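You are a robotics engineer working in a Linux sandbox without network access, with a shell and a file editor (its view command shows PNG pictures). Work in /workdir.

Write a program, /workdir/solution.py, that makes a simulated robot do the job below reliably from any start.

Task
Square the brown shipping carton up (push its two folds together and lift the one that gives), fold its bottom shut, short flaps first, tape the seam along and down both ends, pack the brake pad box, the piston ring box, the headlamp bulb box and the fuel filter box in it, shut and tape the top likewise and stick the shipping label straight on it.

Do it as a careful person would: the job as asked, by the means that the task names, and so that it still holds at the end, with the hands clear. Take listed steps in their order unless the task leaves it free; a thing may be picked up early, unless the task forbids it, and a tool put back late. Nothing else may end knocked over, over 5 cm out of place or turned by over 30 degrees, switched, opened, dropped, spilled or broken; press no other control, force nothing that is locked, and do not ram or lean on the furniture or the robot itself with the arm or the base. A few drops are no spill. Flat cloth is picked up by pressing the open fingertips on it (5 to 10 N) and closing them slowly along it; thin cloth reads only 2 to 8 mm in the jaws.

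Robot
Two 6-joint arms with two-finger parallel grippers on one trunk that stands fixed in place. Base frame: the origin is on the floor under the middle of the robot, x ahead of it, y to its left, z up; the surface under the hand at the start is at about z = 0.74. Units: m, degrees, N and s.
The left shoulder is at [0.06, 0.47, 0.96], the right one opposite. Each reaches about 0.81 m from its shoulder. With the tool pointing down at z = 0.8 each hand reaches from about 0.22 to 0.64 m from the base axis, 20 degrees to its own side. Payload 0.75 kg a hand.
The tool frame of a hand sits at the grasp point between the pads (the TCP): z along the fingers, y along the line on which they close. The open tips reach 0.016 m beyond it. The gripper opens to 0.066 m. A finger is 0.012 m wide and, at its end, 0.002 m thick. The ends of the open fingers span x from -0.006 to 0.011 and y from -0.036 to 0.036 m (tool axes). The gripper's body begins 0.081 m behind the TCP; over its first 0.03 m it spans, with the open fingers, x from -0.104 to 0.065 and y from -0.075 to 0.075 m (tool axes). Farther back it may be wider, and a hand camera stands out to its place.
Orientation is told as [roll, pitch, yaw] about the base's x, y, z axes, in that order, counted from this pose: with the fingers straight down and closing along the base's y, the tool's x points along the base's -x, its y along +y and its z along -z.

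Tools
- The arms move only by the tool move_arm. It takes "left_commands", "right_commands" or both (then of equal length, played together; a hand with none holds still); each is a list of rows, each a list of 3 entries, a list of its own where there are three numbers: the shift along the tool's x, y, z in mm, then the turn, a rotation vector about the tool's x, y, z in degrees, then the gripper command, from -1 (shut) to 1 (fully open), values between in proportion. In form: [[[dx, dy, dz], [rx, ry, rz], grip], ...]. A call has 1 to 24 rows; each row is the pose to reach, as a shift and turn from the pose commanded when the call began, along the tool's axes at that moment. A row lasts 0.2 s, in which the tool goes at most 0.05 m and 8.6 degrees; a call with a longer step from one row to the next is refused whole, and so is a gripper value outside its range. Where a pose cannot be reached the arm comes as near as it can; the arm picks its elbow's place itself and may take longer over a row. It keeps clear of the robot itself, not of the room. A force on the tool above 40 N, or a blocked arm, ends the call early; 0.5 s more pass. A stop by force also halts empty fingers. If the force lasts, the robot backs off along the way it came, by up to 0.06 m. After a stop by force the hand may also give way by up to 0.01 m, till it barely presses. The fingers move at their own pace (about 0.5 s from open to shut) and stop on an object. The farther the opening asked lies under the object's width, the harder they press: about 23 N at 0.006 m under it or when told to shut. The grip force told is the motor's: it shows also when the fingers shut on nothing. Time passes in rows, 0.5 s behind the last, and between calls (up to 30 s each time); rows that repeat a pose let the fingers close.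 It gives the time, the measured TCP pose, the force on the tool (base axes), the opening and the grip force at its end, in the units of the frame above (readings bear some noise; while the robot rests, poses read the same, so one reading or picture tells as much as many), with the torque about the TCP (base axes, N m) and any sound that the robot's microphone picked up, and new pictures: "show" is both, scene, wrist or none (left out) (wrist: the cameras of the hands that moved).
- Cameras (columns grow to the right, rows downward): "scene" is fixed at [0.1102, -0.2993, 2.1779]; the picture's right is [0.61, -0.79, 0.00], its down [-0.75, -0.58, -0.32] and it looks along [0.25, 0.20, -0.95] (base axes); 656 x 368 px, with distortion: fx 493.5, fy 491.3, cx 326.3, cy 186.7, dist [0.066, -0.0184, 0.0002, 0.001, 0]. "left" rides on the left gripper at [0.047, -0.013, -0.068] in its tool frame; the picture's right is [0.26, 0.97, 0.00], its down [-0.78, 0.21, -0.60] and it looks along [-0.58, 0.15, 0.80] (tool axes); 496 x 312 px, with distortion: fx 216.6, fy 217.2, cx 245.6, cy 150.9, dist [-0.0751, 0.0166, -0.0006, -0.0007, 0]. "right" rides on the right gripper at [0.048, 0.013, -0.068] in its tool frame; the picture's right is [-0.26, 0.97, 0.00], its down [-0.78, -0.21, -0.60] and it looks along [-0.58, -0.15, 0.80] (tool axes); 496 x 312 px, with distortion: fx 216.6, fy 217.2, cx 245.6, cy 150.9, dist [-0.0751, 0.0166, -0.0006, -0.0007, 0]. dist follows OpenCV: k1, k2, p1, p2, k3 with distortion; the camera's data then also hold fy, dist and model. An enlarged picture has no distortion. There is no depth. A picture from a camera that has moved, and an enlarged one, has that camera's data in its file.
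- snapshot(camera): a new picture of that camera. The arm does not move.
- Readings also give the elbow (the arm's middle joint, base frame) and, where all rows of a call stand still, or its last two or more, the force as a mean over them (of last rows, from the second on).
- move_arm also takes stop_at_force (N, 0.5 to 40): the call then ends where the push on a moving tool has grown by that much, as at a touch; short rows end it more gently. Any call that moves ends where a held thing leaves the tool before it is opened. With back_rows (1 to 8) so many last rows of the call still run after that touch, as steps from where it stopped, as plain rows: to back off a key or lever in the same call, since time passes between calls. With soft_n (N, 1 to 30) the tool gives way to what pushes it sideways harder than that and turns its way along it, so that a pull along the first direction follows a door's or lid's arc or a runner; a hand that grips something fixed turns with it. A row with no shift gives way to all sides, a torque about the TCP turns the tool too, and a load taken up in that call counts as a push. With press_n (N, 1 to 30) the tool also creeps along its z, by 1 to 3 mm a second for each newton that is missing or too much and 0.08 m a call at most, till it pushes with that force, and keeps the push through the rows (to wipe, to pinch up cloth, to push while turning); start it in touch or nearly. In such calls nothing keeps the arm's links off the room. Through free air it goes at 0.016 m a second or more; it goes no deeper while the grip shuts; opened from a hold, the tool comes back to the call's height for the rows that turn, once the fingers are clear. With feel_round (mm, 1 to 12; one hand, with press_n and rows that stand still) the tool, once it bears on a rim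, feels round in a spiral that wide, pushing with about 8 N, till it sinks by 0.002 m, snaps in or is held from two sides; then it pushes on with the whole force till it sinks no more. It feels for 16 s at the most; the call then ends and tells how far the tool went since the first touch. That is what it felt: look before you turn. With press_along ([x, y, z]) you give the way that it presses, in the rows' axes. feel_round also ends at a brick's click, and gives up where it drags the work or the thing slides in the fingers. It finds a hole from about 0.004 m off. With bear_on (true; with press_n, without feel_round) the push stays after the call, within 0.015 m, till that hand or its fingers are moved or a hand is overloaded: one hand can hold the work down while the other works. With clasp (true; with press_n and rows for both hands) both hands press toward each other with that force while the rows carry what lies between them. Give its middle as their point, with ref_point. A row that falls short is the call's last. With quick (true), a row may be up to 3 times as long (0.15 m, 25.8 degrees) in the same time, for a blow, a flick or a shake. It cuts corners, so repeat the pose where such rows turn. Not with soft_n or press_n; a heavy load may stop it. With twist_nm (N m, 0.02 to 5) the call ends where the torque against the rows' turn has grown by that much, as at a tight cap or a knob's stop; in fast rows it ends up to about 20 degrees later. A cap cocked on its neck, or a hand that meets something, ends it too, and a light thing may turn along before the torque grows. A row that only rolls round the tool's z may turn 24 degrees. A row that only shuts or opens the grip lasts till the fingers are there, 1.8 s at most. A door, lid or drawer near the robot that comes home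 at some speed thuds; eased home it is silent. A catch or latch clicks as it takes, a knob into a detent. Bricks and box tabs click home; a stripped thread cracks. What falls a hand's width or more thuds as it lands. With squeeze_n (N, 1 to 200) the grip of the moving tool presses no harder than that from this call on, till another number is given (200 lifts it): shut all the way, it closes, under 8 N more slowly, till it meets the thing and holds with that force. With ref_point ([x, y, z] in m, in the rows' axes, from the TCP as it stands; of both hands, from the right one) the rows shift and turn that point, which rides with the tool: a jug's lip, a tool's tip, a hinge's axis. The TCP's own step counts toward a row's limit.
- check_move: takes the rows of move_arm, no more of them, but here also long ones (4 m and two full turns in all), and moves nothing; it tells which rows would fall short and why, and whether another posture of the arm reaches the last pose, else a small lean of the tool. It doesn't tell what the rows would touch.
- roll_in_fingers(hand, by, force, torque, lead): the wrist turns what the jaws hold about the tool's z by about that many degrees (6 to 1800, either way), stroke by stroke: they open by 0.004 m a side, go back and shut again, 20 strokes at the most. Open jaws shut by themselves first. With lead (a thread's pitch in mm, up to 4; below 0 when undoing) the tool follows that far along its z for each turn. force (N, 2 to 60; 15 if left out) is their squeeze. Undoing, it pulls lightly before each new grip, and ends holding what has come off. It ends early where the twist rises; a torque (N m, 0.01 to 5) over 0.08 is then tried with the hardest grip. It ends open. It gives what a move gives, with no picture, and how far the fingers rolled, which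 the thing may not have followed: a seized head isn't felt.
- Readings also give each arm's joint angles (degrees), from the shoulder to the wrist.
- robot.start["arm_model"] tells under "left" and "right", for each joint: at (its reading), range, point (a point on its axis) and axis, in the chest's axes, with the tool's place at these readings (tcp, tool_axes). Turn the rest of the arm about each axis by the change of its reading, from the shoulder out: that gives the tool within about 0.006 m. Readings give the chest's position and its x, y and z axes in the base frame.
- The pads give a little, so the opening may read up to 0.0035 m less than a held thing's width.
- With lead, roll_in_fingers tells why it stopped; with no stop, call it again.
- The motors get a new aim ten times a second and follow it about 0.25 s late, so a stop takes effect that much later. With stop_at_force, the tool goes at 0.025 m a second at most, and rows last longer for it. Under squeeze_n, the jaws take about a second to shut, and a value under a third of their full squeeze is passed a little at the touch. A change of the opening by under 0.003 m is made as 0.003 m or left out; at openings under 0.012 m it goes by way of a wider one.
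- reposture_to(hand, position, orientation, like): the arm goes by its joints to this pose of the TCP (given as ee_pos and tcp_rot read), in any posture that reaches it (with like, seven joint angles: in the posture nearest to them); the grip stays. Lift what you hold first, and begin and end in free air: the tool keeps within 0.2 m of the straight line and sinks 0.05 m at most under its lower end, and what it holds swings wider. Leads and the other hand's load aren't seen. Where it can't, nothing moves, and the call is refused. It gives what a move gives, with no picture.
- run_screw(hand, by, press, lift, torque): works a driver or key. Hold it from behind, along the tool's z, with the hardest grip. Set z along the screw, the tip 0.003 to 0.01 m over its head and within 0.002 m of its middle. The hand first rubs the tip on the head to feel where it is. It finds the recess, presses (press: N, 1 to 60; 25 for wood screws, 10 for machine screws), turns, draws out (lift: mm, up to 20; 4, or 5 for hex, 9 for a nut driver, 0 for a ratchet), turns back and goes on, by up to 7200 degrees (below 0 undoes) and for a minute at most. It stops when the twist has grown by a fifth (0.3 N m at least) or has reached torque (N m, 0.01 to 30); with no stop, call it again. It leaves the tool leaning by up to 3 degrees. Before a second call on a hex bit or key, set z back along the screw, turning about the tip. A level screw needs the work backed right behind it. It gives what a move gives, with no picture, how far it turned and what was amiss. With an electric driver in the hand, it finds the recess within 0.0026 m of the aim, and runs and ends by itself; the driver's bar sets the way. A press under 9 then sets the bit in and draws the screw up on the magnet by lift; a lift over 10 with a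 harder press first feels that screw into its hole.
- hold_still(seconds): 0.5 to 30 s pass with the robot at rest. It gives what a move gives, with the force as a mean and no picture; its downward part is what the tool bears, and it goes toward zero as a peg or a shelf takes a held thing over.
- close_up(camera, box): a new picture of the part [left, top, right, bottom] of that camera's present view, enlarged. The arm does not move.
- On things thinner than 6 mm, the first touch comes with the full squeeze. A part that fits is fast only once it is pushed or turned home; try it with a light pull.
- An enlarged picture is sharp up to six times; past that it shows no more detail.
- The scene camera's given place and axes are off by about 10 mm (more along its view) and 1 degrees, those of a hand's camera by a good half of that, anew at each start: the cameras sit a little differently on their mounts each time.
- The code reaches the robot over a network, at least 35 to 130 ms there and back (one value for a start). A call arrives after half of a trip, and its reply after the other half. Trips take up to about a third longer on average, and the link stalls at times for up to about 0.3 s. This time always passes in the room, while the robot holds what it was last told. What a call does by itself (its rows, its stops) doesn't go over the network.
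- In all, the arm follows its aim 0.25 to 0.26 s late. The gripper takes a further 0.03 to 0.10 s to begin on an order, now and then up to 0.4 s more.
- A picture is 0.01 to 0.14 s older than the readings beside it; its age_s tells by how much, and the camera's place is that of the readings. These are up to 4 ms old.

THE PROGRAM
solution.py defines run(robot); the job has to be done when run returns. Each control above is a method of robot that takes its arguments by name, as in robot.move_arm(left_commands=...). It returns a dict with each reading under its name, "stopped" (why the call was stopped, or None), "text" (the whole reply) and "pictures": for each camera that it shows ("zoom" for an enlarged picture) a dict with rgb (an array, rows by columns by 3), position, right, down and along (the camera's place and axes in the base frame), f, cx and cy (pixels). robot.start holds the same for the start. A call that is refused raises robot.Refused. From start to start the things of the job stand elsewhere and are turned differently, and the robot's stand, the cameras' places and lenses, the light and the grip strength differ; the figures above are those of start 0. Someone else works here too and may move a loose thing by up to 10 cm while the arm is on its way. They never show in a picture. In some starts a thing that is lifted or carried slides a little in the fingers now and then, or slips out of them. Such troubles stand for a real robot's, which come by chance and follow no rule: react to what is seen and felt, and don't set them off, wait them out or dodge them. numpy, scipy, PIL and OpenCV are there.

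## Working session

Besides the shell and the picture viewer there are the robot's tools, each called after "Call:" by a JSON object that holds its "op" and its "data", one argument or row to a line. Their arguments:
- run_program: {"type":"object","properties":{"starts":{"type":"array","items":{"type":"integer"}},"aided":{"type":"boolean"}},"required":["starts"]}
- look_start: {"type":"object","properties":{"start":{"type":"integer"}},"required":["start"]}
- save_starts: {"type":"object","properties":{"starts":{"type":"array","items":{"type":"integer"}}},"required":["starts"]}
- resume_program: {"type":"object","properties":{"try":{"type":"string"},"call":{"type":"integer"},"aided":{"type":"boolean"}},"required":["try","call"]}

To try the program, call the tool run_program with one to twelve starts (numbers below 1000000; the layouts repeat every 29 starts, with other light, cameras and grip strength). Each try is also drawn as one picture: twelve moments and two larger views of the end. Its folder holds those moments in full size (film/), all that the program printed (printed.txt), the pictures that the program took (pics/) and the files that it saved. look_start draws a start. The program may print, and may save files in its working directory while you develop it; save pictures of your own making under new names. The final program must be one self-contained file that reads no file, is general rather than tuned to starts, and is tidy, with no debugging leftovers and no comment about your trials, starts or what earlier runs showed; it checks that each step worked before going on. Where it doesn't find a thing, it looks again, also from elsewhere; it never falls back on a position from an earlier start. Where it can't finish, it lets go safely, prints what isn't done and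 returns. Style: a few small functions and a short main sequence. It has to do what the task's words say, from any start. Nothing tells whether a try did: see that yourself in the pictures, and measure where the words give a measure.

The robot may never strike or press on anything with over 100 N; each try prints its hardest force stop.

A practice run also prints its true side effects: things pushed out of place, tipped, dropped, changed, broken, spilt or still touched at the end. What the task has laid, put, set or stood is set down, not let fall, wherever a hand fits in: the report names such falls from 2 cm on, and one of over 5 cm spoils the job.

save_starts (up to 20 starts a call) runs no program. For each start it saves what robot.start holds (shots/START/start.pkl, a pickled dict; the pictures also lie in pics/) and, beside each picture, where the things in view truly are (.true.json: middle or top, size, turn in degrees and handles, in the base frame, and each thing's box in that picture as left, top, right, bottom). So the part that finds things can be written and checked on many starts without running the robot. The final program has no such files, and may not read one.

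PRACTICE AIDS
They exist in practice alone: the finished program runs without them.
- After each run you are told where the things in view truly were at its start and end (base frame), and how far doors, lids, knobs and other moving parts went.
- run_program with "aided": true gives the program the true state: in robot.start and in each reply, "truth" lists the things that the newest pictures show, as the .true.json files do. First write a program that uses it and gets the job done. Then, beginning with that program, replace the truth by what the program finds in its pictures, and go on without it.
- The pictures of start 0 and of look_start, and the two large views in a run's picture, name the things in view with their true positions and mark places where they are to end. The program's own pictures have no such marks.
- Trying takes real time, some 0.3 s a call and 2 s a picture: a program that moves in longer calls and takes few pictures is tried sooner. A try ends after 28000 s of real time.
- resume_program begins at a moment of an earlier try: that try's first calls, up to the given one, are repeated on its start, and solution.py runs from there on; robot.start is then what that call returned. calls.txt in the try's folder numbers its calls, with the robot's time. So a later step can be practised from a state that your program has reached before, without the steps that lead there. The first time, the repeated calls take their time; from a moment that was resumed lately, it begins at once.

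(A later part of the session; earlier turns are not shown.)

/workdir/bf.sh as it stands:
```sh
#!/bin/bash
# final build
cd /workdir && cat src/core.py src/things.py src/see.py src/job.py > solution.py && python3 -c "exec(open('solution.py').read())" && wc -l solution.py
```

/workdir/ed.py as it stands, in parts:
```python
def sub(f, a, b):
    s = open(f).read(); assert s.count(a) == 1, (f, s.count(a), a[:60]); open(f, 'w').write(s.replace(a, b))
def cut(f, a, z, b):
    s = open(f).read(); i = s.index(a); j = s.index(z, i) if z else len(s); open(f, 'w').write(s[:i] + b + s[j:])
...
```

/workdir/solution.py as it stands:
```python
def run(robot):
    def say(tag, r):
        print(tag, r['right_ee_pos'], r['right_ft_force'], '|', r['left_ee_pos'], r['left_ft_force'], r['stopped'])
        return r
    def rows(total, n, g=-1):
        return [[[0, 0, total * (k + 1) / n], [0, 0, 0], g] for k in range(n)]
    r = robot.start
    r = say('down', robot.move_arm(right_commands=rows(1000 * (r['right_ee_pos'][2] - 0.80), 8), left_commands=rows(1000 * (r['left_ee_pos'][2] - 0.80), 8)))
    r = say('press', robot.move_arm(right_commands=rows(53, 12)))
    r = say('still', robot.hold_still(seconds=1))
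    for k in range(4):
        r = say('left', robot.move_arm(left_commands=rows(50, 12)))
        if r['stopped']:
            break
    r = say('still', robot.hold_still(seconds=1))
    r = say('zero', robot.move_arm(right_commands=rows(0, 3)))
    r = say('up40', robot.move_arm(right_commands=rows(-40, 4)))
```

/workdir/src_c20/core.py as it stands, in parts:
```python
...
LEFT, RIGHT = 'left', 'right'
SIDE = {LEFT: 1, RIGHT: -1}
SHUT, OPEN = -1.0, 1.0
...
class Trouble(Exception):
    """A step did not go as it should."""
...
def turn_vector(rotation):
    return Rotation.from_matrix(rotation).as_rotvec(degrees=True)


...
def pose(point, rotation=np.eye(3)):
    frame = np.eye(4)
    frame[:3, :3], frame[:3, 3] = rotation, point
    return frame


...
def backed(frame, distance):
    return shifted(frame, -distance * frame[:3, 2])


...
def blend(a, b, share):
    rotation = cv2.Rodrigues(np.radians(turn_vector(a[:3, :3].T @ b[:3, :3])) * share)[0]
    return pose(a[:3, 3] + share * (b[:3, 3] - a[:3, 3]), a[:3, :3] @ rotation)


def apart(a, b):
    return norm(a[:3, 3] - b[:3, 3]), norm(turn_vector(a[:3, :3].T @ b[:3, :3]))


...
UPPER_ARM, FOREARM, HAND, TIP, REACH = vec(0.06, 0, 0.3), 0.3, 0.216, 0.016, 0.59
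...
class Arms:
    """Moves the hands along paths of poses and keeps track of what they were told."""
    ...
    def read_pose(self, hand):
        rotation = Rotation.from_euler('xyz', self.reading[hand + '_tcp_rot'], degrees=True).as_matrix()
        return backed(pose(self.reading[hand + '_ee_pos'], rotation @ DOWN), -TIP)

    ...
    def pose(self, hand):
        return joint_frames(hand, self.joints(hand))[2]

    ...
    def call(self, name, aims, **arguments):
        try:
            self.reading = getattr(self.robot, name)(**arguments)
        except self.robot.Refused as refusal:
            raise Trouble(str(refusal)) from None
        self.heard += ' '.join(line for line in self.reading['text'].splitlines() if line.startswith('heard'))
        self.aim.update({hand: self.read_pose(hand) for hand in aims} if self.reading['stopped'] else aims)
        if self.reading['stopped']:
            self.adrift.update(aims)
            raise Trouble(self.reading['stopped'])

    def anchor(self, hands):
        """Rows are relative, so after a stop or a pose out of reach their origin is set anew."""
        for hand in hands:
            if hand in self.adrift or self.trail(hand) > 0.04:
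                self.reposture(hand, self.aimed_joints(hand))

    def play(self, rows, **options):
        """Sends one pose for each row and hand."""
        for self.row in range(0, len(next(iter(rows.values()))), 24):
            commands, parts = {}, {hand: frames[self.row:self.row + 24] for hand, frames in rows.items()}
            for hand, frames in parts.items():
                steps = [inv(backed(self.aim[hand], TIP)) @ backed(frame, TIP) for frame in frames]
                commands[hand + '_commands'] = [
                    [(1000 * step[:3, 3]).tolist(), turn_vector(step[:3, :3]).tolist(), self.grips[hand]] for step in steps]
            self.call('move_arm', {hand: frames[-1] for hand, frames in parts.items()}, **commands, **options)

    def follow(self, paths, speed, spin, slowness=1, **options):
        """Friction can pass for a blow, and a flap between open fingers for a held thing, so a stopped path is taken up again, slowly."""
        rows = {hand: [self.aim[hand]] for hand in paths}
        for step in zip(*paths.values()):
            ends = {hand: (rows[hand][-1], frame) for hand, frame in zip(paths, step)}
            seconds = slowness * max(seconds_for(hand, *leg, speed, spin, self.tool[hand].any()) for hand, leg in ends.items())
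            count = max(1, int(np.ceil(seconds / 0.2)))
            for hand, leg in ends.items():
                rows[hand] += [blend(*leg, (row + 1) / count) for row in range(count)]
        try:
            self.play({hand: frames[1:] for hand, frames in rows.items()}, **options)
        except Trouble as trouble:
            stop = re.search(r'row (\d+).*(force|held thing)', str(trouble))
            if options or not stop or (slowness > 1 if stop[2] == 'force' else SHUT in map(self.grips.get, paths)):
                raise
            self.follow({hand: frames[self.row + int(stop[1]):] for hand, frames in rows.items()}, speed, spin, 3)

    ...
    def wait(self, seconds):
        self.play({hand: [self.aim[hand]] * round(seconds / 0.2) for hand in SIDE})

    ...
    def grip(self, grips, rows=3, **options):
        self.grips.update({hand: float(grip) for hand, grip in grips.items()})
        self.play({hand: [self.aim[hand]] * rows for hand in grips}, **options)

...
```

```bash
cd /workdir && python3 - <<'E'
from ed import *
cut(C, "        self.aim.update({hand: self.read_pose(hand) for hand in aims} if", "    def anchor(", '''        stop = self.reading['stopped']
        self.aim.update({hand: self.read_pose(hand) for hand in aims} if stop else aims)
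        if stop:
            self.adrift.update(aims)
            for hand in set(SIDE) - set(aims) if 'measured' in stop else ():
                self.take_up(hand, self.read_pose(hand) if hand in stop else self.aim[hand])
            raise Trouble(stop)

    def take_up(self, hand, aim):
        """A stop of one arm lets the other go slack as well, so it has to be sent back to what it was pressing on."""
        self.aim[hand] = self.read_pose(hand)
        self.adrift.add(hand)
        if apart(aim, self.aim[hand])[0] > 0.002:
            with suppress(Trouble):
                self.send({hand: [blend(self.aim[hand], aim, share) for share in np.linspace(0.125, 1, 8)]})

''')
cut(C, "    def play(self, rows", "    def follow(", '''    def send(self, rows, **options):
        """Sends one pose for each row and hand."""
        commands = {}
        for hand, frames in rows.items():
            steps = [inv(backed(self.aim[hand], TIP)) @ backed(frame, TIP) for frame in frames]
            commands[hand + '_commands'] = [
                [(1000 * step[:3, 3]).tolist(), turn_vector(step[:3, :3]).tolist(), self.grips[hand]] for step in steps]
        self.call('move_arm', {hand: frames[-1] for hand, frames in rows.items()}, **commands, **options)

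    def play(self, rows, **options):
        for self.row in range(0, len(next(iter(rows.values()))), 24):
            self.send({hand: frames[self.row:self.row + 24] for hand, frames in rows.items()}, **options)

''')
E
sed -n '/    def call(self/,/    def follow(/p' src/core.py; cat src/core.py > solution.py; cat >> solution.py <<'E'

def run(robot):
    arms = Arms(robot)
    def say(tag):
        r = arms.reading
        print(tag, r['right_ee_pos'], r['right_ft_force'], '|', r['left_ee_pos'], r['left_ft_force'])
    def down(hand, z, **o):
        f = arms.aim[hand]; g = pose((*f[:2, 3], z), f[:3, :3])
        n = max(8, int(abs(f[2, 3] - z) / (0.03 if z > 0.77 else 0.004)))
        try: arms.play({hand: [blend(f, g, (k + 1) / n) for k in range(n)]}, **o)
        except Trouble as t: print(t)
    arms.grip({LEFT: SHUT, RIGHT: SHUT}, 1)
    down(LEFT, 0.785); down(RIGHT, 0.785); down(RIGHT, 0.7315); arms.wait(0.6); say('press')
    down(LEFT, 0.70, stop_at_force=10); arms.wait(0.6); say('soft stop')
    down(LEFT, 0.66); arms.wait(0.6); say('hard stop')
E
grep -n "^TIP\|TIP =" src/core.py
```

```text
    def call(self, name, aims, **arguments):
        try:
            self.reading = getattr(self.robot, name)(**arguments)
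        except self.robot.Refused as refusal:
            raise Trouble(str(refusal)) from None
        self.heard += ' '.join(line for line in self.reading['text'].splitlines() if line.startswith('heard'))
        stop = self.reading['stopped']
        self.aim.update({hand: self.read_pose(hand) for hand in aims} if stop else aims)
        if stop:
            self.adrift.update(aims)
            for hand in set(SIDE) - set(aims) if 'measured' in stop else ():
                self.take_up(hand, self.read_pose(hand) if hand in stop else self.aim[hand])
            raise Trouble(stop)

    def take_up(self, hand, aim):
        """A stop of one arm lets the other go slack as well, so it has to be sent back to what it was pressing on."""
        self.aim[hand] = self.read_pose(hand)
        self.adrift.add(hand)
        if apart(aim, self.aim[hand])[0] > 0.002:
            with suppress(Trouble):
                self.send({hand: [blend(self.aim[hand], aim, share) for share in np.linspace(0.125, 1, 8)]})

    def anchor(self, hands):
        """Rows are relative, so after a stop or a pose out of reach their origin is set anew."""
        for hand in hands:
            if hand in self.adrift or self.trail(hand) > 0.04:
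                self.reposture(hand, self.aimed_joints(hand))

    def send(self, rows, **options):
        """Sends one pose for each row and hand."""
        commands = {}
        for hand, frames in rows.items():
            steps = [inv(backed(self.aim[hand], TIP)) @ backed(frame, TIP) for frame in frames]
            commands[hand + '_commands'] = [
                [(1000 * step[:3, 3]).tolist(), turn_vector(step[:3, :3]).tolist(), self.grips[hand]] for step in steps]
        self.call('move_arm', {hand: frames[-1] for hand, frames in rows.items()}, **commands, **options)

    def play(self, rows, **options):
        for self.row in range(0, len(next(iter(rows.values()))), 24):
            self.send({hand: frames[self.row:self.row + 24] for hand, frames in rows.items()}, **options)

    def follow(self, paths, speed, spin, slowness=1, **options):
```

Call:
{"op": "run_program", "data": {
  "starts": [0],
  "aided": true
}}

```text
start 0: the program ran to its end; ended at 20 s after 10 calls; force stops 1, the hardest at 42 N; side effects: spares carton front bottom is still touched; picture: runs/187_start0/film.png
truly, at the start (base frame, m): brake pad box middle [0.385, -0.308, 0.764], turned -11.0 degrees; brown shipping carton inside top [0.425, 0.125, 0.828], turned -90.0 degrees; piston ring box middle [0.372, -0.407, 0.76], turned -4.0 degrees; headlamp bulb box middle [0.534, -0.327, 0.769], turned -6.0 degrees; fuel filter box middle [0.521, -0.426, 0.768], turned -9.0 degrees; shipping label middle [0.555, 0.522, 0.824], turned -90.0 degrees; brown shipping carton left bottom flap middle [0.38, 0.16, 0.749], turned to 0.0 degrees (shut 90.0, open 0.0); brown shipping carton front bottom flap middle [0.376, 0.125, 0.742], turned to 0.0 degrees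 (shut 90.0, open 0.0); brown shipping carton left wall middle [0.47, 0.16, 0.749], turned to 2.0 degrees (shut 90.0, open 0.0); brown shipping carton back bottom flap middle [0.376, -0.045, 0.752], turned to 0.0 degrees (shut 90.0, open 0.0); brown shipping carton back wall middle [0.47, -0.045, 0.752], turned to 178.0 degrees (shut 90.0, open 0.0); brown shipping carton left top flap middle [0.56, 0.16, 0.749], turned to 0.0 degrees (shut 90.0, open 0.0); brown shipping carton front top flap middle [0.564, 0.125, 0.742], turned to 0.0 degrees (shut 90.0, open 0.0); brown shipping carton back top flap middle [0.564, -0.045, 0.752], turned to 0.0 degrees (shut 90.0, open 0.0); spares board middle [0.463, -0.368, 0.75], turned -97.0 degrees; red tape gun middle [0.494, 0.375, 0.778], turned 0.0 degrees
truly, at the end (base frame, m): brake pad box middle [0.385, -0.308, 0.764], turned -11.0 degrees; brown shipping carton inside top [0.431, 0.119, 0.829], turned -90.0 degrees; piston ring box middle [0.372, -0.407, 0.76], turned -4.0 degrees; headlamp bulb box middle [0.534, -0.327, 0.769], turned -6.0 degrees; fuel filter box middle [0.521, -0.426, 0.768], turned -9.0 degrees; shipping label middle [0.555, 0.522, 0.824], turned -90.0 degrees; brown shipping carton front bottom flap middle [0.381, 0.119, 0.742], turned to -0.1 degrees (shut 90.0, open 0.0); brown shipping carton left bottom flap middle [0.385, 0.154, 0.748], turned to 0.5 degrees (shut 90.0, open 0.0); brown shipping carton right bottom flap middle [0.385, -0.086, 0.745], turned to -0.0 degrees (shut 90.0, open 0.0); brown shipping carton back bottom flap middle [0.382, -0.051, 0.752], turned to 0.0 degrees (shut 90.0, open 0.0); brown shipping carton left wall middle [0.475, 0.154, 0.749], turned to 2.0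 degrees (shut 90.0, open 0.0); brown shipping carton back wall middle [0.475, -0.051, 0.752], turned to 178.0 degrees (shut 90.0, open 0.0); brown shipping carton front top flap middle [0.569, 0.119, 0.742], turned to 0.1 degrees (shut 90.0, open 0.0); brown shipping carton left top flap middle [0.565, 0.154, 0.749], turned to 0.0 degrees (shut 90.0, open 0.0); brown shipping carton back top flap middle [0.569, -0.051, 0.752], turned to 0.0 degrees (shut 90.0, open 0.0); spares board middle [0.463, -0.368, 0.75], turned -97.0 degrees
truly, parts that move: brown shipping carton left bottom flap turns from 90 (shut) to 0 (open) degrees: 0 at the start, 0 to 0.5 on the way, 0.5 at the end; brown shipping carton front bottom flap turns from 90 (shut) to 0 (open) degrees: 0 at the start, -0.1 to 0 on the way, -0.1 at the end; brown shipping carton left wall turns from 90 (shut) to 0 (open) degrees: 2 at the start, 2 to 2 on the way, 2 at the end; brown shipping carton back bottom flap turns from 90 (shut) to 0 (open) degrees: 0 at the start, 0 to 0 on the way, 0 at the end; brown shipping carton back wall turns from 90 (shut) to 0 (open) degrees: 178 at the start, 178 to 178 on the way, 178 at the end; brown shipping carton left top flap turns from 90 (shut) to 0 (open) degrees: 0 at the start, 0 to 0 on the way, 0 at the end; brown shipping carton front top flap turns from 90 (shut) to 0 (open) degrees: 0 at the start, 0 to 0.1 on the way, 0.1 at the end; brown shipping carton back top flap turns from 90 (shut) to 0 (open) degrees: 0 at the start, 0 to 0 on the way, 0 at the end
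press [0.3237, -0.1421, 0.7566] [-6.6, -6.7, 17.8] | [0.333, 0.1134, 0.8061] [0.2, -0.3, 2.0]
stopped in row 14 (left hand): the force on the tool changed by as much as was asked; the commanded pose now lies on the row's line, as far along as the tool got
soft stop [0.3235, -0.1421, 0.7568] [-1.1, -1.8, -0.1] | [0.3329, 0.1109, 0.7609] [-0.4, 0.3, -1.0]
stopped in row 8 (left hand): the force on the tool passed its limit at 42 N (the readings are from after the stop); the commanded pose is now the measured one
hard stop [0.3238, -0.1419, 0.7566] [-3.3, -4.4, 19.5] | [0.3365, 0.1053, 0.7607] [2.0, -2.5, -1.6]
```

```bash
cd /workdir && python3 - <<'E'
from ed import *
sub(C, "for hand in set(SIDE) - set(aims) if 'measured' in stop else ():", "for hand in set(SIDE) - set(aims):")
E
grep -n "stopped" src/job.py src/see.py; grep -n "held" src/dev.py | cut -c1-260; for r in runs/1[678]*/log.txt; do grep -h -A3 "^   held" $r | grep "held\|BARE" | sed "s|^|$(echo $r | cut -d/ -f2) |" | cut -c1-190; done | tail -90
```

```text
142:    aside, force = _take_hold(job, *a); DEV['held'] = DEV.get('held', '') + f' {e}{"" if abs(aside @ job.carton.frame[:3, 1] - job.lane) < .001 else " ASIDE%+d" % (1000 * aside @ job.carton.frame[:3, 1])} f{force}'
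146:    DEV['held'] = ''
148:    finally: log('   held', DEV['held'])
177_start293    BARE tape [47 47 45 43 41 41] [ 2  1 32] [58 61 61 62 62 60] [56 55 55]
177_start293    held  [ 5  1 -1] ASIDE-3 f3
177_start293    BARE tape [47 46 43 41 37 37] [ 3  4 31] [58 61 61 62 60 60] [56 55 56]
177_start293    held  [5 1 0] f5.5
177_start294    held  [ 4  0 -2] f8 [ 4  1 -4] f5.5 [ 5 14  9] f5 [5 7 5] f5.5
177_start294    held  [6 1 7] f8 [6 2 1] f7 [ 4 11  7] f5 [6 5 0] f5.5
177_start295    held  [ 3 -3 16] f5 [ 3 -2 17] f5.5 [ 3  5 18] f5 [ 2  2 14] f5.5
177_start295    held  [ 2 -1 11] f8 [3 0 6] f5.5 [ 3  7 11] f8 [1 1 7] f5.5
177_start297    held  [ 1  2 21] f8 [ 2  3 17] f7 [-1  8 19] f5 [-1  4 14] f5.5
177_start297    held  [ 4  3 10] f8 [6 4 5] f7 [ 3 10  7] f8 [2 2 7] f3
179_start298    held  [  7   2 -10] ASIDE-13 f8 [ 8  1 -6] f5.5 [ 6  7 -2] ASIDE-13 f5 [ 6  9 -7] f5.5
179_start298    BARE tape [51 51 52 51 50 48] [43 42  2] [58 59 59 60 57 58] [ 2 47 49]
179_start298    held  [ 7  0 -2] ASIDE-4 f8.5 [ 7 14  4] f5.5
179_start298    held  [5 3 6] f8 [7 0 8] f3 [5 8 5] f8 [ 6 11  1] f5.5
179_start299    held  [3 0 0] f5 [3 0 2] f3 [5 8 5] f5 [3 3 4] f5.5
179_start299    held  [ 2 -1 -7] f8 [ 1 -2 -7] f8.5 [0 4 4] f5 [-2 -2  7] f5.5
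179_start300    held  [4 0 8] f5 [5 2 6] f5.5 [ 4 15 15] f5 [4 8 8] f5.5
179_start300    held  [ 6  2 -6] f8 [ 6  1 -1] f3 [ 6  8 -1] f5 [ 9 10  0] f5.5
179_start301    held  [ 6 -2  1] f8 [ 5 -1  0] f5.5 [ 5  7 11] f8 [5 5 4] f5.5
179_start301    held  [ 6 -2 -4] f10 [ 5 -3 -3] f5.5 [7 8 7] f8 [5 2 8] f5.5
179_start302    held  [4 5 1] f8 [4 5 0] f5.5 [ 2 11 -4] f5 [ 3 10  6] f3
179_start302    held  [4 4 1] f5 [5 5 0] f7 [ 2 17 -5] f5 [ 0  6 -4] f5.5
179_start303    held  [ 2  3 24] ASIDE+19 f5 [ 4  2 22] ASIDE+19 f7 [ 1  9 18] f5 [-1 -2 10] f5.5
179_start303    held  [3 0 6] f8 [4 4 0] f7 [0 6 0] f5 [ -3   3 -14] ASIDE-13 f5.5
179_start303    BARE tape [39 37 34 34 38 41] [50 47 49] [58 59 60 60 60 58] [ 3 52 37]
179_start303    held  [ 1  1 10] f3
179_start303    BARE tape [38 36 33 33 37 42] [51 47 47] [57 56 59 60 60 58] [ 3 51 48]
179_start303    held  [ 2 -1  8] f5.5
179_start304    held  [ 3 -1 23] ASIDE+19 f5 [ 3  1 21] ASIDE+19 f7 [ 2 16 17] f5 [ 1  4 19] f7
179_start304    BARE tape [37 42 38 34 31 27] [42 41 40] [ 1  2  1  1  1 26] [64 58 57]
179_start304    held  [ 3  0 20] f5
179_start304    held  [ 3  0 12] f5 [3 0 2] f8.5 [ 4 20  5] f5 [1 2 8] f7
179_start305    held 
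179_start305    held  [-2 -1 23] f5 [-1  1 23] f7 [-3  4 15] f5 [-2 -2  2] f7
179_start305    BARE tape [43 41 39 36 35 32] [45 45 46] [58 59 60 61 61 60] [ 1  2 57]
179_start305    held  [-1 -3 20] ASIDE+9 f7
179_start305    held  [ 1 -1 10] f5 [3 0 4] f7 [-1  4  0] f8
179_start305    BARE tape [39 37 35 30 25 23] [52 48 47] [59 59 60 60 60 60] [ 2  3 32]
179_start305    held  [ 2  0 -5] ASIDE+27 f8.5
179_start306    held  [ 0  1 18] f5 [ 1  1 14] f5.5 [ 1 10 15] f5 [-1  5 14] f5.5
179_start307    held  [4 2 2] f5 [6 2 3] f5.5 [ 4 12  9] f8 [3 4 3] f5.5
179_start307    held  [4 1 8] f8 [5 4 4] f3 [4 7 6] f8 [4 3 0] f5.5
180_start306    held  [ 5  0 -3] f8 [ 6  2 -5] f5.5 [3 2 3] f10 [ 3  4 -2] f5.5
180_start306    held  [ 3  0 -4] f10 [  3   3 -11] ASIDE-13 f7 [2 7 0] f8 [ 1  2 -4] f5.5
180_start308    held 
180_start308    held  [ 3 -1 12] f5 [5 1 3] f8.5 [3 9 2] ASIDE-4 f5 [-1 -1  2] ASIDE-4 f7
180_start308    BARE tape [43 41 39 36 32 26] [39 40 41] [57 59 60 60 60 60] [ 1  1 54]
180_start308    held  [-1  1 13] ASIDE+9 f7
180_start308    BARE tape [43 42 39 36 31 27] [37 40 42] [58 59 60 61 60 60] [ 1  1 55]
180_start308    held  [ 2 -3 18] ASIDE+19 f5.5
180_start308    held  [ 3 -1 12] f8 [4 0 5] f7 [ 3 10 11] f8 [ 2  0 12] f5.5
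180_start310    held  [-8  1 27] ASIDE+18 f5
180_start310    BARE tape [ 1 45 46 43 41 36] [2 2 1] [1 1 1 1 1 1] [3 3 1]
180_start310    held  [ 6  1 -7] ASIDE-3 f8 [ 7  1 -7] ASIDE-3 f5.5 [ 8  8 -2] ASIDE-3 f8 [ 6  6 -3] ASIDE-3 f5.5
180_start310    held  [4 1 6] f8 [6 0 1] f3 [ 5 10  1] f8 [2 2 3] f5.5
180_start311    held  [-4  2 25] f5 [-4  3 23] ASIDE+18 f5.5 [-6  9 22] ASIDE+18 f5 [-4  6 20] f5.5
180_start311    held  [0 5 2] f5 [ 1  1 -1] f5.5 [0 8 1] f5 [0 3 2] f5.5
180_start312    held  [ 3 -1 13] f5 [ 3  0 14] f5.5 [ 3  5 13] f5 [ 1 -2 13] f5.5
180_start312    held  [ 5 -3  3] f8 [ 5 -1 -1] f7 [ 5  6 -2] f8 [ 2  0 -3] f5.5
180_start313    held  [ 2  2 16] f8 [ 2  1 10] f7 [ 1  6 16] f5 [ 1  6 14] f5.5
180_start313    held  [ 1  2 12] f8 [0 6 4] f5.5 [-2  6 11] f5 [-3  2  8] f5.5
180_start315    held  [ 3  1 15] f5 [ 4  2 11] f7 [ 3 17  7] f5 [ 0  2 -1] f7
180_start315    BARE tape [54 54 55 56 54 51] [31 30 29] [61 61 60 59 58 59] [ 2 41  1]
180_start315    held  [ 3 -1 12] f5.5
180_start315    held  [5 0 2] f5 [ 6  2 -4] f8.5
180_start315    BARE tape [ 1 48 52 50 49 45] [40 35 36] [0 1 1 1 1 1] [ 4  4 33]
180_start315    held  [5 1 2] ASIDE-3 f5 [ 6 17  3] ASIDE-3 f5 [5 7 3] f8.5
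180_start315    BARE tape [50 51 51 50 50 47] [38 34 33] [60 61 61 61 59 58] [ 2 52 51]
180_start315    held  [  2  -3 -14] f7
180_start315    BARE tape [48 48 49 49 47 44] [27 26 17] [57 59 60 60 60 60] [ 5 53 51]
180_start315    held  [ 2 -1  2] f7
180_start315    BARE tape [47 48 47 45 43 38] [30 20 17] [59 59 60 61 60 60] [ 5 53 54]
180_start315    held  [ 1  0 -8] ASIDE-4 f3
180_start315    BARE tape [47 46 44 42 40 36] [27 25 19] [59 61 60 62 59 59] [ 5 55 55]
180_start315    held  [ 0 -2 -5] f5.5
180_start317    held  [6 1 8] f8 [6 2 5] f7 [ 7 14 18] f5 [ 6  7 14] f5.5
180_start317    held  [ 0  1 13] f8 [ 1 -1  4] f5.5 [ 1 12  8] f8 [3 5 9] f5.5
180_start318    held  [ 1 -2 21] f5 [ 3  0 21] f8.5 [-1 -1 13] f5 [-3 -3 10] f5.5
180_start318    held  [ 3 -1 12] f5 [4 0 7] f8.5 [0 3 7] f8 [-5 -4  6] f5.5
184_start1009    held  [4 2 4] f5 [ 4  2 -1] ASIDE-13 f8.5 [ 4 22 -5] f10 [ 5 20  0] f7
184_start1009    BARE tape [59 60 59 59 60 60] [35 38 41] [59 61 62 61 61 63] [ 2 51 50]
184_start1009    held  [ 4  1 21] f5.5
184_start1014    held  [  3  -3 -10] ASIDE-13 f5 [ 6 -1 -9] ASIDE-13 f8.5 [5 7 4] f5 [ 0 -2  5] f5.5
184_start305    held  [-1 -2 20] f5 [ 1  1 17] f7 [-2  3  9] f5 [-2 -1 -1] f3
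184_start305    BARE tape [41 40 38 36 34 32] [48 45 46] [58 60 61 60 60 60] [63 65  3]
184_start305    held  [ 0 -2 22] f8.5
184_start308    held  [-2 -1 27] ASIDE+18 f5 [-3  0 25] ASIDE+18 f7 [-3  5 23] ASIDE+18 f5 [-5  0 24] f5.5
184_start315    held  [ 2  2 16] f5 [5 0 4] f7 [ 3 16 12] f5 [ 2  2 -6] f5.5
184_start315    BARE tape [53 55 55 54 54 51] [33 31 30] [60 60 61 60 59 58] [ 1 44 45]
184_start315    held  [ 3  2 15] f5.5
```

```bash
cd /workdir && ./bf.sh && rm -rf src_c20 && cp -r src src_c20 && python3 -m pyflakes solution.py 2>&1 | head; awk 'length > 150' solution.py | wc -l
```

```text
1872 solution.py
python3.13: No module named pyflakes
0
```

Call:
{"op": "run_program", "data": {
  "starts": [1018,1019,1020,1021,1022,1023,1024,1025,1026,1027]
}}

```text
start 1018: the program ran to its end; ended at 1920 s after 1152 calls; force stops 0; side effects: none; picture: runs/188_start1018/film.png
truly, at the start (base frame, m): brake pad box middle [0.435, -0.424, 0.764], turned -17.0 degrees; brown shipping carton inside top [0.37, -0.008, 0.828], turned -96.0 degrees; piston ring box middle [0.412, -0.522, 0.76], turned -10.0 degrees; headlamp bulb box middle [0.581, -0.458, 0.769], turned -12.0 degrees; fuel filter box middle [0.558, -0.556, 0.768], turned -15.0 degrees; shipping label middle [0.504, 0.413, 0.824], turned -92.0 degrees; brown shipping carton left bottom flap middle [0.328, 0.032, 0.749], turned to 0.0 degrees (shut 90.0, open 0.0); brown shipping carton front bottom flap middle [0.321, -0.003, 0.742], turned to 0.0 degrees (shut 90.0, open 0.0); brown shipping carton left wall middle [0.418, 0.022, 0.749], turned to 2.0 degrees (shut 90.0, open 0.0); brown shipping carton left top flap middle [0.507, 0.013, 0.749], turned to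 0.0 degrees (shut 90.0, open 0.0); brown shipping carton front top flap middle [0.508, -0.022, 0.742], turned to 0.0 degrees (shut 90.0, open 0.0); brown shipping carton back bottom flap middle [0.304, -0.172, 0.752], turned to 0.0 degrees (shut 90.0, open 0.0); brown shipping carton back wall middle [0.397, -0.182, 0.752], turned to 178.0 degrees (shut 90.0, open 0.0); red tape gun middle [0.438, 0.268, 0.778], turned -2.0 degrees; brown shipping carton back top flap middle [0.49, -0.191, 0.752], turned to 0.0 degrees (shut 90.0, open 0.0); brown shipping carton right top flap middle [0.483, -0.226, 0.745], turned to -0.0 degrees (shut 90.0, open 0.0)
truly, at the end (base frame, m): brown shipping carton middle [0.44, -0.05, 0.792], turned -139.0 degrees; shipping label middle [0.359, 0.041, 0.847], turned 132.0 degrees; carton leaflet middle [0.746, -0.088, 0.873], turned -99.0 degrees; brown shipping carton front top flap middle [0.412, -0.018, 0.843], turned to 90.2 degrees (shut 90.0, open 0.0); brown shipping carton left top flap middle [0.441, 0.064, 0.839], turned to 90.3 degrees (shut 90.0, open 0.0); brown shipping carton back top flap middle [0.349, 0.043, 0.844], turned to 88.7 degrees (shut 90.0, open 0.0); brown shipping carton left wall middle [0.472, 0.093, 0.792], turned to 87.8 degrees (shut 90.0, open 0.0); brown shipping carton right top flap middle [0.321, -0.038, 0.839], turned to 90.3 degrees (shut 90.0, open 0.0); brown shipping carton back wall middle [0.321, 0.076, 0.792], turned to 92.2 degrees (shut 90.0, open 0.0); red tape gun middle [0.449, 0.265, 0.778], turned -3.0 degrees; brown shipping carton right wall middle [0.289, -0.068, 0.792], turned to 87.8 degrees (shut 90.0, open 0.0); tape board middle [0.442, 0.333, 0.75], turned -92.0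 degrees; label feeder middle [0.53, 0.412, 0.786], turned -92.0 degrees; spares board middle [0.507, -0.492, 0.75], turned -103.0 degrees
truly, parts that move: brown shipping carton left bottom flap turns from 90 (shut) to 0 (open) degrees: 0 at the start, 0 to 152.3 on the way, 89.7 at the end; brown shipping carton front bottom flap turns from 90 (shut) to 0 (open) degrees: 0 at the start, -46.6 to 90.3 on the way, 90 at the end; brown shipping carton left wall turns from 90 (shut) to 0 (open) degrees: 2 at the start, 2 to 135 on the way, 87.8 at the end; brown shipping carton left top flap turns from 90 (shut) to 0 (open) degrees: 0 at the start, 0 to 151.6 on the way, 90.3 at the end; brown shipping carton front top flap turns from 90 (shut) to 0 (open) degrees: 0 at the start, -45.4 to 90.3 on the way, 90.2 at the end; brown shipping carton back bottom flap turns from 90 (shut) to 0 (open) degrees: 0 at the start, -40.8 to 90.3 on the way, 90 at the end; brown shipping carton back wall turns from 90 (shut) to 0 (open) degrees: 178 at the start, 45 to 178 on the way, 92.2 at the end; brown shipping carton back top flap turns from 90 (shut) to 0 (open) degrees: 0 at the start, -45 to 90.3 on the way, 88.7 at the end
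Trouble in trying to pack the headlamp bulb box: the headlamp bulb box was not found
The carton is packed, taped and labelled.

start 1019: the program ran to its end; ended at 1573 s after 990 calls; force stops 0; side effects: none; picture: runs/188_start1019/film.png
truly, at the start (base frame, m): brake pad box middle [0.563, -0.405, 0.764], turned -174.0 degrees; brown shipping carton inside top [0.375, 0.075, 0.828], turned -90.0 degrees; piston ring box middle [0.546, -0.307, 0.76], turned -167.0 degrees; headlamp bulb box middle [0.416, -0.432, 0.769], turned -169.0 degrees; fuel filter box middle [0.398, -0.333, 0.768], turned -172.0 degrees; shipping label middle [0.505, 0.472, 0.824], turned -90.0 degrees; brown shipping carton left bottom flap middle [0.33, 0.11, 0.749], turned to 0.0 degrees (shut 90.0, open 0.0); brown shipping carton front bottom flap middle [0.326, 0.075, 0.742], turned to 0.0 degrees (shut 90.0, open 0.0); brown shipping carton left wall middle [0.42, 0.11, 0.749], turned to 2.0 degrees (shut 90.0, open 0.0); brown shipping carton left top flap middle [0.51, 0.11, 0.749], turned to 0.0 degrees (shut 90.0, open 0.0); brown shipping carton back bottom flap middle [0.326, -0.095, 0.752], turned to 0.0 degrees (shut 90.0, open 0.0); brown shipping carton front top flap middle [0.514, 0.075, 0.742], turned to 0.0 degrees (shut 90.0, open 0.0); brown shipping carton back wall middle [0.42, -0.095, 0.752], turned to 178.0 degrees (shut 90.0, open 0.0); red tape gun middle [0.444, 0.325, 0.778], turned 0.0 degrees; brown shipping carton back top flap middle [0.514, -0.095, 0.752], turned to 0.0 degrees (shut 90.0, open 0.0); spares board middle [0.471, -0.371, 0.75], turned 100.0 degrees
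truly, at the end (base frame, m): brown shipping carton middle [0.436, -0.047, 0.792], turned -136.0 degrees; shipping label middle [0.352, 0.045, 0.846], turned 134.0 degrees; brown shipping carton front top flap middle [0.406, -0.016, 0.843], turned to 90.2 degrees (shut 90.0, open 0.0); brown shipping carton left top flap middle [0.431, 0.067, 0.839], turned to 90.4 degrees (shut 90.0, open 0.0); brown shipping carton right top flap middle [0.316, -0.04, 0.839], turned to 90.3 degrees (shut 90.0, open 0.0); brown shipping carton back top flap middle [0.341, 0.043, 0.843], turned to 90.1 degrees (shut 90.0, open 0.0); brown shipping carton left wall middle [0.461, 0.099, 0.792], turned to 87.8 degrees (shut 90.0, open 0.0); brown shipping carton right wall middle [0.286, -0.071, 0.792], turned to 87.8 degrees (shut 90.0, open 0.0); brown shipping carton back wall middle [0.311, 0.074, 0.792], turned to 92.2 degrees (shut 90.0, open 0.0); brown shipping carton back bottom flap middle [0.341, 0.043, 0.742], turned to 90.0 degrees (shut 90.0, open 0.0); carton leaflet middle [0.77, -0.02, 0.873], turned -90.0 degrees; red tape gun middle [0.453, 0.325, 0.778], turned 2.0 degrees; spares board middle [0.471, -0.371, 0.75], turned 100.0 degrees; tape board middle [0.445, 0.39, 0.75], turned -90.0 degrees; label feeder middle [0.531, 0.472, 0.786], turned -90.0 degrees
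truly, parts that move: brown shipping carton left bottom flap turns from 90 (shut) to 0 (open) degrees: 0 at the start, 0 to 151.7 on the way, 89.7 at the end; brown shipping carton front bottom flap turns from 90 (shut) to 0 (open) degrees: 0 at the start, -42.6 to 90.3 on the way, 90 at the end; brown shipping carton left wall turns from 90 (shut) to 0 (open) degrees: 2 at the start, 2 to 135 on the way, 87.8 at the end; brown shipping carton left top flap turns from 90 (shut) to 0 (open) degrees: 0 at the start, 0 to 151.5 on the way, 90.4 at the end; brown shipping carton back bottom flap turns from 90 (shut) to 0 (open) degrees: 0 at the start, -48.3 to 90.3 on the way, 90 at the end; brown shipping carton front top flap turns from 90 (shut) to 0 (open) degrees: 0 at the start, -46.3 to 90.3 on the way, 90.2 at the end; brown shipping carton back wall turns from 90 (shut) to 0 (open) degrees: 178 at the start, 45 to 178 on the way, 92.2 at the end; brown shipping carton back top flap turns from 90 (shut) to 0 (open) degrees: 0 at the start, -44.9 to 90.3 on the way, 90.1 at the end
The carton is packed, taped and labelled.

start 1020: the program ran to its end; ended at 1672 s after 993 calls; force stops 0; side effects: none; picture: runs/188_start1020/film.png
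truly, at the start (base frame, m): brake pad box middle [0.373, -0.493, 0.764], turned 89.0 degrees; brown shipping carton inside top [0.421, 0.065, 0.828], turned -85.0 degrees; piston ring box middle [0.473, -0.488, 0.76], turned 96.0 degrees; headlamp bulb box middle [0.365, -0.343, 0.769], turned 94.0 degrees; fuel filter box middle [0.465, -0.338, 0.768], turned 91.0 degrees; shipping label middle [0.499, 0.465, 0.824], turned -87.0 degrees; brown shipping carton back bottom flap middle [0.386, -0.109, 0.752], turned to 0.0 degrees (shut 90.0, open 0.0); brown shipping carton back wall middle [0.48, -0.101, 0.752], turned to 178.0 degrees (shut 90.0, open 0.0); brown shipping carton left bottom flap middle [0.373, 0.096, 0.749], turned to 0.0 degrees (shut 90.0, open 0.0); brown shipping carton front bottom flap middle [0.372, 0.061, 0.742], turned to 0.0 degrees (shut 90.0, open 0.0); spares board middle [0.418, -0.406, 0.75], turned 3.0 degrees; brown shipping carton back top flap middle [0.573, -0.093, 0.752], turned to 0.0 degrees (shut 90.0, open 0.0); brown shipping carton left wall middle [0.463, 0.103, 0.749], turned to 2.0 degrees (shut 90.0, open 0.0); brown shipping carton left top flap middle [0.552, 0.111, 0.749], turned to 0.0 degrees (shut 90.0, open 0.0); brown shipping carton front top flap middle [0.559, 0.076, 0.742], turned to 0.0 degrees (shut 90.0, open 0.0); red tape gun middle [0.445, 0.315, 0.778], turned 3.0 degrees
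truly, at the end (base frame, m): brown shipping carton middle [0.439, -0.053, 0.792], turned -138.0 degrees; shipping label middle [0.356, 0.04, 0.845], turned 132.0 degrees; brown shipping carton front top flap middle [0.41, -0.021, 0.843], turned to 90.2 degrees (shut 90.0, open 0.0); brown shipping carton left top flap middle [0.438, 0.061, 0.839], turned to 90.6 degrees (shut 90.0, open 0.0); brown shipping carton back top flap middle [0.347, 0.039, 0.843], turned to 90.0 degrees (shut 90.0, open 0.0); carton leaflet middle [0.761, -0.027, 0.873], turned -80.0 degrees; brown shipping carton left wall middle [0.469, 0.091, 0.792], turned to 87.9 degrees (shut 90.0, open 0.0); brown shipping carton right top flap middle [0.32, -0.043, 0.839], turned to 90.6 degrees (shut 90.0, open 0.0); brown shipping carton back wall middle [0.318, 0.071, 0.792], turned to 92.1 degrees (shut 90.0, open 0.0); red tape gun middle [0.454, 0.318, 0.778], turned 3.0 degrees; brown shipping carton right wall middle [0.289, -0.073, 0.792], turned to 87.9 degrees (shut 90.0, open 0.0); spares board middle [0.418, -0.406, 0.75], turned 3.0 degrees; tape board middle [0.443, 0.38, 0.75], turned -87.0 degrees; label feeder middle [0.525, 0.466, 0.786], turned -87.0 degrees
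truly, parts that move: brown shipping carton back bottom flap turns from 90 (shut) to 0 (open) degrees: 0 at the start, -45.5 to 90.3 on the way, 90 at the end; brown shipping carton back wall turns from 90 (shut) to 0 (open) degrees: 178 at the start, 45 to 178 on the way, 92.1 at the end; brown shipping carton left bottom flap turns from 90 (shut) to 0 (open) degrees: 0 at the start, 0 to 152.2 on the way, 89.7 at the end; brown shipping carton front bottom flap turns from 90 (shut) to 0 (open) degrees: 0 at the start, -44.1 to 90.3 on the way, 90 at the end; brown shipping carton back top flap turns from 90 (shut) to 0 (open) degrees: 0 at the start, -46.4 to 90.3 on the way, 90 at the end; brown shipping carton left wall turns from 90 (shut) to 0 (open) degrees: 2 at the start, 2 to 135 on the way, 87.9 at the end; brown shipping carton left top flap turns from 90 (shut) to 0 (open) degrees: 0 at the start, 0 to 151.9 on the way, 90.6 at the end; brown shipping carton front top flap turns from 90 (shut) to 0 (open) degrees: 0 at the start, -45.5 to 90.3 on the way, 90.2 at the end
The carton is packed, taped and labelled.

start 1021: the program ran to its end; ended at 1756 s after 985 calls; force stops 0; side effects: none; picture: runs/188_start1021/film.png
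truly, at the start (base frame, m): brake pad box middle [0.515, -0.564, 0.764], turned 98.0 degrees; brown shipping carton inside top [0.43, 0.02, 0.828], turned -83.0 degrees; piston ring box middle [0.613, -0.544, 0.76], turned 105.0 degrees; headlamp bulb box middle [0.485, -0.417, 0.769], turned 102.0 degrees; fuel filter box middle [0.583, -0.397, 0.768], turned 100.0 degrees; shipping label middle [0.551, 0.421, 0.824], turned -91.0 degrees; spares board middle [0.547, -0.471, 0.75], turned 12.0 degrees; brown shipping carton left bottom flap middle [0.381, 0.049, 0.749], turned to 0.0 degrees (shut 90.0, open 0.0); brown shipping carton front bottom flap middle [0.381, 0.013, 0.742], turned to 0.0 degrees (shut 90.0, open 0.0); brown shipping carton right bottom flap middle [0.412, -0.189, 0.745], turned to -0.0 degrees (shut 90.0, open 0.0); brown shipping carton right wall middle [0.501, -0.178, 0.745], turned to 2.0 degrees (shut 90.0, open 0.0); brown shipping carton back bottom flap middle [0.403, -0.155, 0.752], turned to 0.0 degrees (shut 90.0, open 0.0); brown shipping carton left wall middle [0.47, 0.06, 0.749], turned to 2.0 degrees (shut 90.0, open 0.0); brown shipping carton back wall middle [0.496, -0.143, 0.752], turned to 178.0 degrees (shut 90.0, open 0.0); brown shipping carton back top flap middle [0.589, -0.131, 0.752], turned to 0.0 degrees (shut 90.0, open 0.0); brown shipping carton left top flap middle [0.559, 0.072, 0.749], turned to 0.0 degrees (shut 90.0, open 0.0)
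truly, at the end (base frame, m): brown shipping carton middle [0.44, -0.049, 0.792], turned -137.0 degrees; shipping label middle [0.356, 0.042, 0.846], turned 133.0 degrees; brown shipping carton left top flap middle [0.438, 0.065, 0.839], turned to 90.7 degrees (shut 90.0, open 0.0); brown shipping carton back top flap middle [0.347, 0.042, 0.843], turned to 90.2 degrees (shut 90.0, open 0.0); brown shipping carton front top flap middle [0.411, -0.018, 0.843], turned to 90.2 degrees (shut 90.0, open 0.0); brown shipping carton left wall middle [0.468, 0.095, 0.792], turned to 87.9 degrees (shut 90.0, open 0.0); brown shipping carton back wall middle [0.318, 0.074, 0.792], turned to 92.1 degrees (shut 90.0, open 0.0); brown shipping carton right top flap middle [0.32, -0.04, 0.839], turned to 90.3 degrees (shut 90.0, open 0.0); red tape gun middle [0.501, 0.273, 0.778], turned 0.0 degrees; tape board middle [0.49, 0.34, 0.75], turned -91.0 degrees; brown shipping carton right wall middle [0.289, -0.07, 0.792], turned to 87.9 degrees (shut 90.0, open 0.0); spares board middle [0.547, -0.471, 0.75], turned 11.0 degrees; label feeder middle [0.577, 0.42, 0.786], turned -91.0 degrees
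truly, parts that move: brown shipping carton left bottom flap turns from 90 (shut) to 0 (open) degrees: 0 at the start, 0 to 151.9 on the way, 89.7 at the end; brown shipping carton front bottom flap turns from 90 (shut) to 0 (open) degrees: 0 at the start, -45.7 to 90.3 on the way, 90 at the end; brown shipping carton right bottom flap turns from 90 (shut) to 0 (open) degrees: -0 at the start, -6 to 150.8 on the way, 89.8 at the end; brown shipping carton right wall turns from 90 (shut) to 0 (open) degrees: 2 at the start, 2 to 135 on the way, 87.9 at the end; brown shipping carton back bottom flap turns from 90 (shut) to 0 (open) degrees: 0 at the start, -41.9 to 90.3 on the way, 90 at the end; brown shipping carton left wall turns from 90 (shut) to 0 (open) degrees: 2 at the start, 2 to 135 on the way, 87.9 at the end; brown shipping carton back wall turns from 90 (shut) to 0 (open) degrees: 178 at the start, 45 to 178 on the way, 92.1 at the end; brown shipping carton back top flap turns from 90 (shut) to 0 (open) degrees: 0 at the start, -45.2 to 90.3 on the way, 90.2 at the end
Trouble in trying to take the tape gun: stopped in row 9 (left hand): the held thing left the tool; the commanded pose is now the measured one
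The carton is packed, taped and labelled.

start 1022: the program ran to its end; ended at 1774 s after 1085 calls; force stops 0; side effects: none; picture: runs/188_start1022/film.png
truly, at the start (base frame, m): brake pad box middle [0.404, -0.366, 0.764], turned -7.0 degrees; brown shipping carton inside top [0.393, -0.004, 0.828], turned -99.0 degrees; piston ring box middle [0.399, -0.466, 0.76], turned 0.0 degrees; headlamp bulb box middle [0.554, -0.373, 0.769], turned -2.0 degrees; fuel filter box middle [0.549, -0.473, 0.768], turned -5.0 degrees; shipping label middle [0.533, 0.414, 0.824], turned -89.0 degrees; brown shipping carton left bottom flap middle [0.354, 0.038, 0.749], turned to 0.0 degrees (shut 90.0, open 0.0); brown shipping carton front bottom flap middle [0.344, 0.004, 0.742], turned to 0.0 degrees (shut 90.0, open 0.0); brown shipping carton left wall middle [0.442, 0.024, 0.749], turned to 2.0 degrees (shut 90.0, open 0.0); brown shipping carton left top flap middle [0.531, 0.009, 0.749], turned to 0.0 degrees (shut 90.0, open 0.0); brown shipping carton front top flap middle [0.529, -0.026, 0.742], turned to 0.0 degrees (shut 90.0, open 0.0); brown shipping carton back bottom flap middle [0.317, -0.163, 0.752], turned to 0.0 degrees (shut 90.0, open 0.0); brown shipping carton back wall middle [0.409, -0.179, 0.752], turned to 178.0 degrees (shut 90.0, open 0.0); spares board middle [0.487, -0.42, 0.75], turned -93.0 degrees; brown shipping carton right wall middle [0.404, -0.213, 0.745], turned to 2.0 degrees (shut 90.0, open 0.0); red tape gun middle [0.473, 0.266, 0.778], turned 1.0 degrees
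truly, at the end (base frame, m): brown shipping carton middle [0.445, -0.053, 0.792], turned -137.0 degrees; shipping label middle [0.358, 0.038, 0.846], turned 133.0 degrees; brown shipping carton front top flap middle [0.415, -0.021, 0.843], turned to 90.2 degrees (shut 90.0, open 0.0); brown shipping carton left top flap middle [0.441, 0.061, 0.838], turned to 91.0 degrees (shut 90.0, open 0.0); brown shipping carton back top flap middle [0.351, 0.038, 0.843], turned to 90.1 degrees (shut 90.0, open 0.0); carton leaflet middle [0.791, -0.091, 0.873], turned -89.0 degrees; brown shipping carton left wall middle [0.472, 0.092, 0.792], turned to 87.8 degrees (shut 90.0, open 0.0); brown shipping carton right top flap middle [0.325, -0.045, 0.839], turned to 90.6 degrees (shut 90.0, open 0.0); brown shipping carton back wall middle [0.321, 0.069, 0.792], turned to 92.2 degrees (shut 90.0, open 0.0); red tape gun middle [0.49, 0.268, 0.778], turned -1.0 degrees; brown shipping carton right wall middle [0.294, -0.075, 0.792], turned to 87.8 degrees (shut 90.0, open 0.0); spares board middle [0.487, -0.42, 0.75], turned -93.0 degrees; brown shipping carton back bottom flap middle [0.351, 0.038, 0.742], turned to 90.0 degrees (shut 90.0, open 0.0); tape board middle [0.474, 0.331, 0.75], turned -89.0 degrees; label feeder middle [0.559, 0.414, 0.786], turned -89.0 degrees
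truly, parts that move: brown shipping carton left bottom flap turns from 90 (shut) to 0 (open) degrees: 0 at the start, 0 to 152.1 on the way, 89.7 at the end; brown shipping carton front bottom flap turns from 90 (shut) to 0 (open) degrees: 0 at the start, -46.4 to 90.4 on the way, 90 at the end; brown shipping carton left wall turns from 90 (shut) to 0 (open) degrees: 2 at the start, 2 to 100.2 on the way, 87.8 at the end; brown shipping carton left top flap turns from 90 (shut) to 0 (open) degrees: 0 at the start, 0 to 152.2 on the way, 91 at the end; brown shipping carton front top flap turns from 90 (shut) to 0 (open) degrees: 0 at the start, -45 to 90.3 on the way, 90.2 at the end; brown shipping carton back bottom flap turns from 90 (shut) to 0 (open) degrees: 0 at the start, -41.9 to 90.4 on the way, 90 at the end; brown shipping carton back wall turns from 90 (shut) to 0 (open) degrees: 178 at the start, 45 to 178 on the way, 92.2 at the end; brown shipping carton right wall turns from 90 (shut) to 0 (open) degrees: 2 at the start, 2 to 135.1 on the way, 87.8 at the end
Trouble in trying to pack the brake pad box: stopped in row 5 (right hand): the held thing left the tool; the commanded pose is now the measured one
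The carton is packed, taped and labelled.

start 1023: the program ran to its end; ended at 1941 s after 1212 calls; force stops 0; side effects: none; picture: runs/188_start1023/film.png
truly, at the start (base frame, m): brake pad box middle [0.626, -0.402, 0.764], turned -176.0 degrees; brown shipping carton inside top [0.43, 0.08, 0.828], turned -91.0 degrees; piston ring box middle [0.613, -0.303, 0.76], turned -169.0 degrees; headlamp bulb box middle [0.477, -0.422, 0.769], turned -171.0 degrees; fuel filter box middle [0.464, -0.323, 0.768], turned -174.0 degrees; shipping label middle [0.588, 0.519, 0.824], turned -91.0 degrees; brown shipping carton left bottom flap middle [0.385, 0.116, 0.749], turned to 0.0 degrees (shut 90.0, open 0.0); brown shipping carton front bottom flap middle [0.381, 0.081, 0.742], turned to 0.0 degrees (shut 90.0, open 0.0); brown shipping carton left wall middle [0.475, 0.115, 0.749], turned to 2.0 degrees (shut 90.0, open 0.0); brown shipping carton back bottom flap middle [0.379, -0.089, 0.752], turned to 0.0 degrees (shut 90.0, open 0.0); brown shipping carton left top flap middle [0.565, 0.113, 0.749], turned to 0.0 degrees (shut 90.0, open 0.0); brown shipping carton front top flap middle [0.569, 0.078, 0.742], turned to 0.0 degrees (shut 90.0, open 0.0); brown shipping carton back wall middle [0.472, -0.09, 0.752], turned to 178.0 degrees (shut 90.0, open 0.0); brown shipping carton back top flap middle [0.566, -0.092, 0.752], turned to 0.0 degrees (shut 90.0, open 0.0); red tape gun middle [0.524, 0.373, 0.778], turned -1.0 degrees
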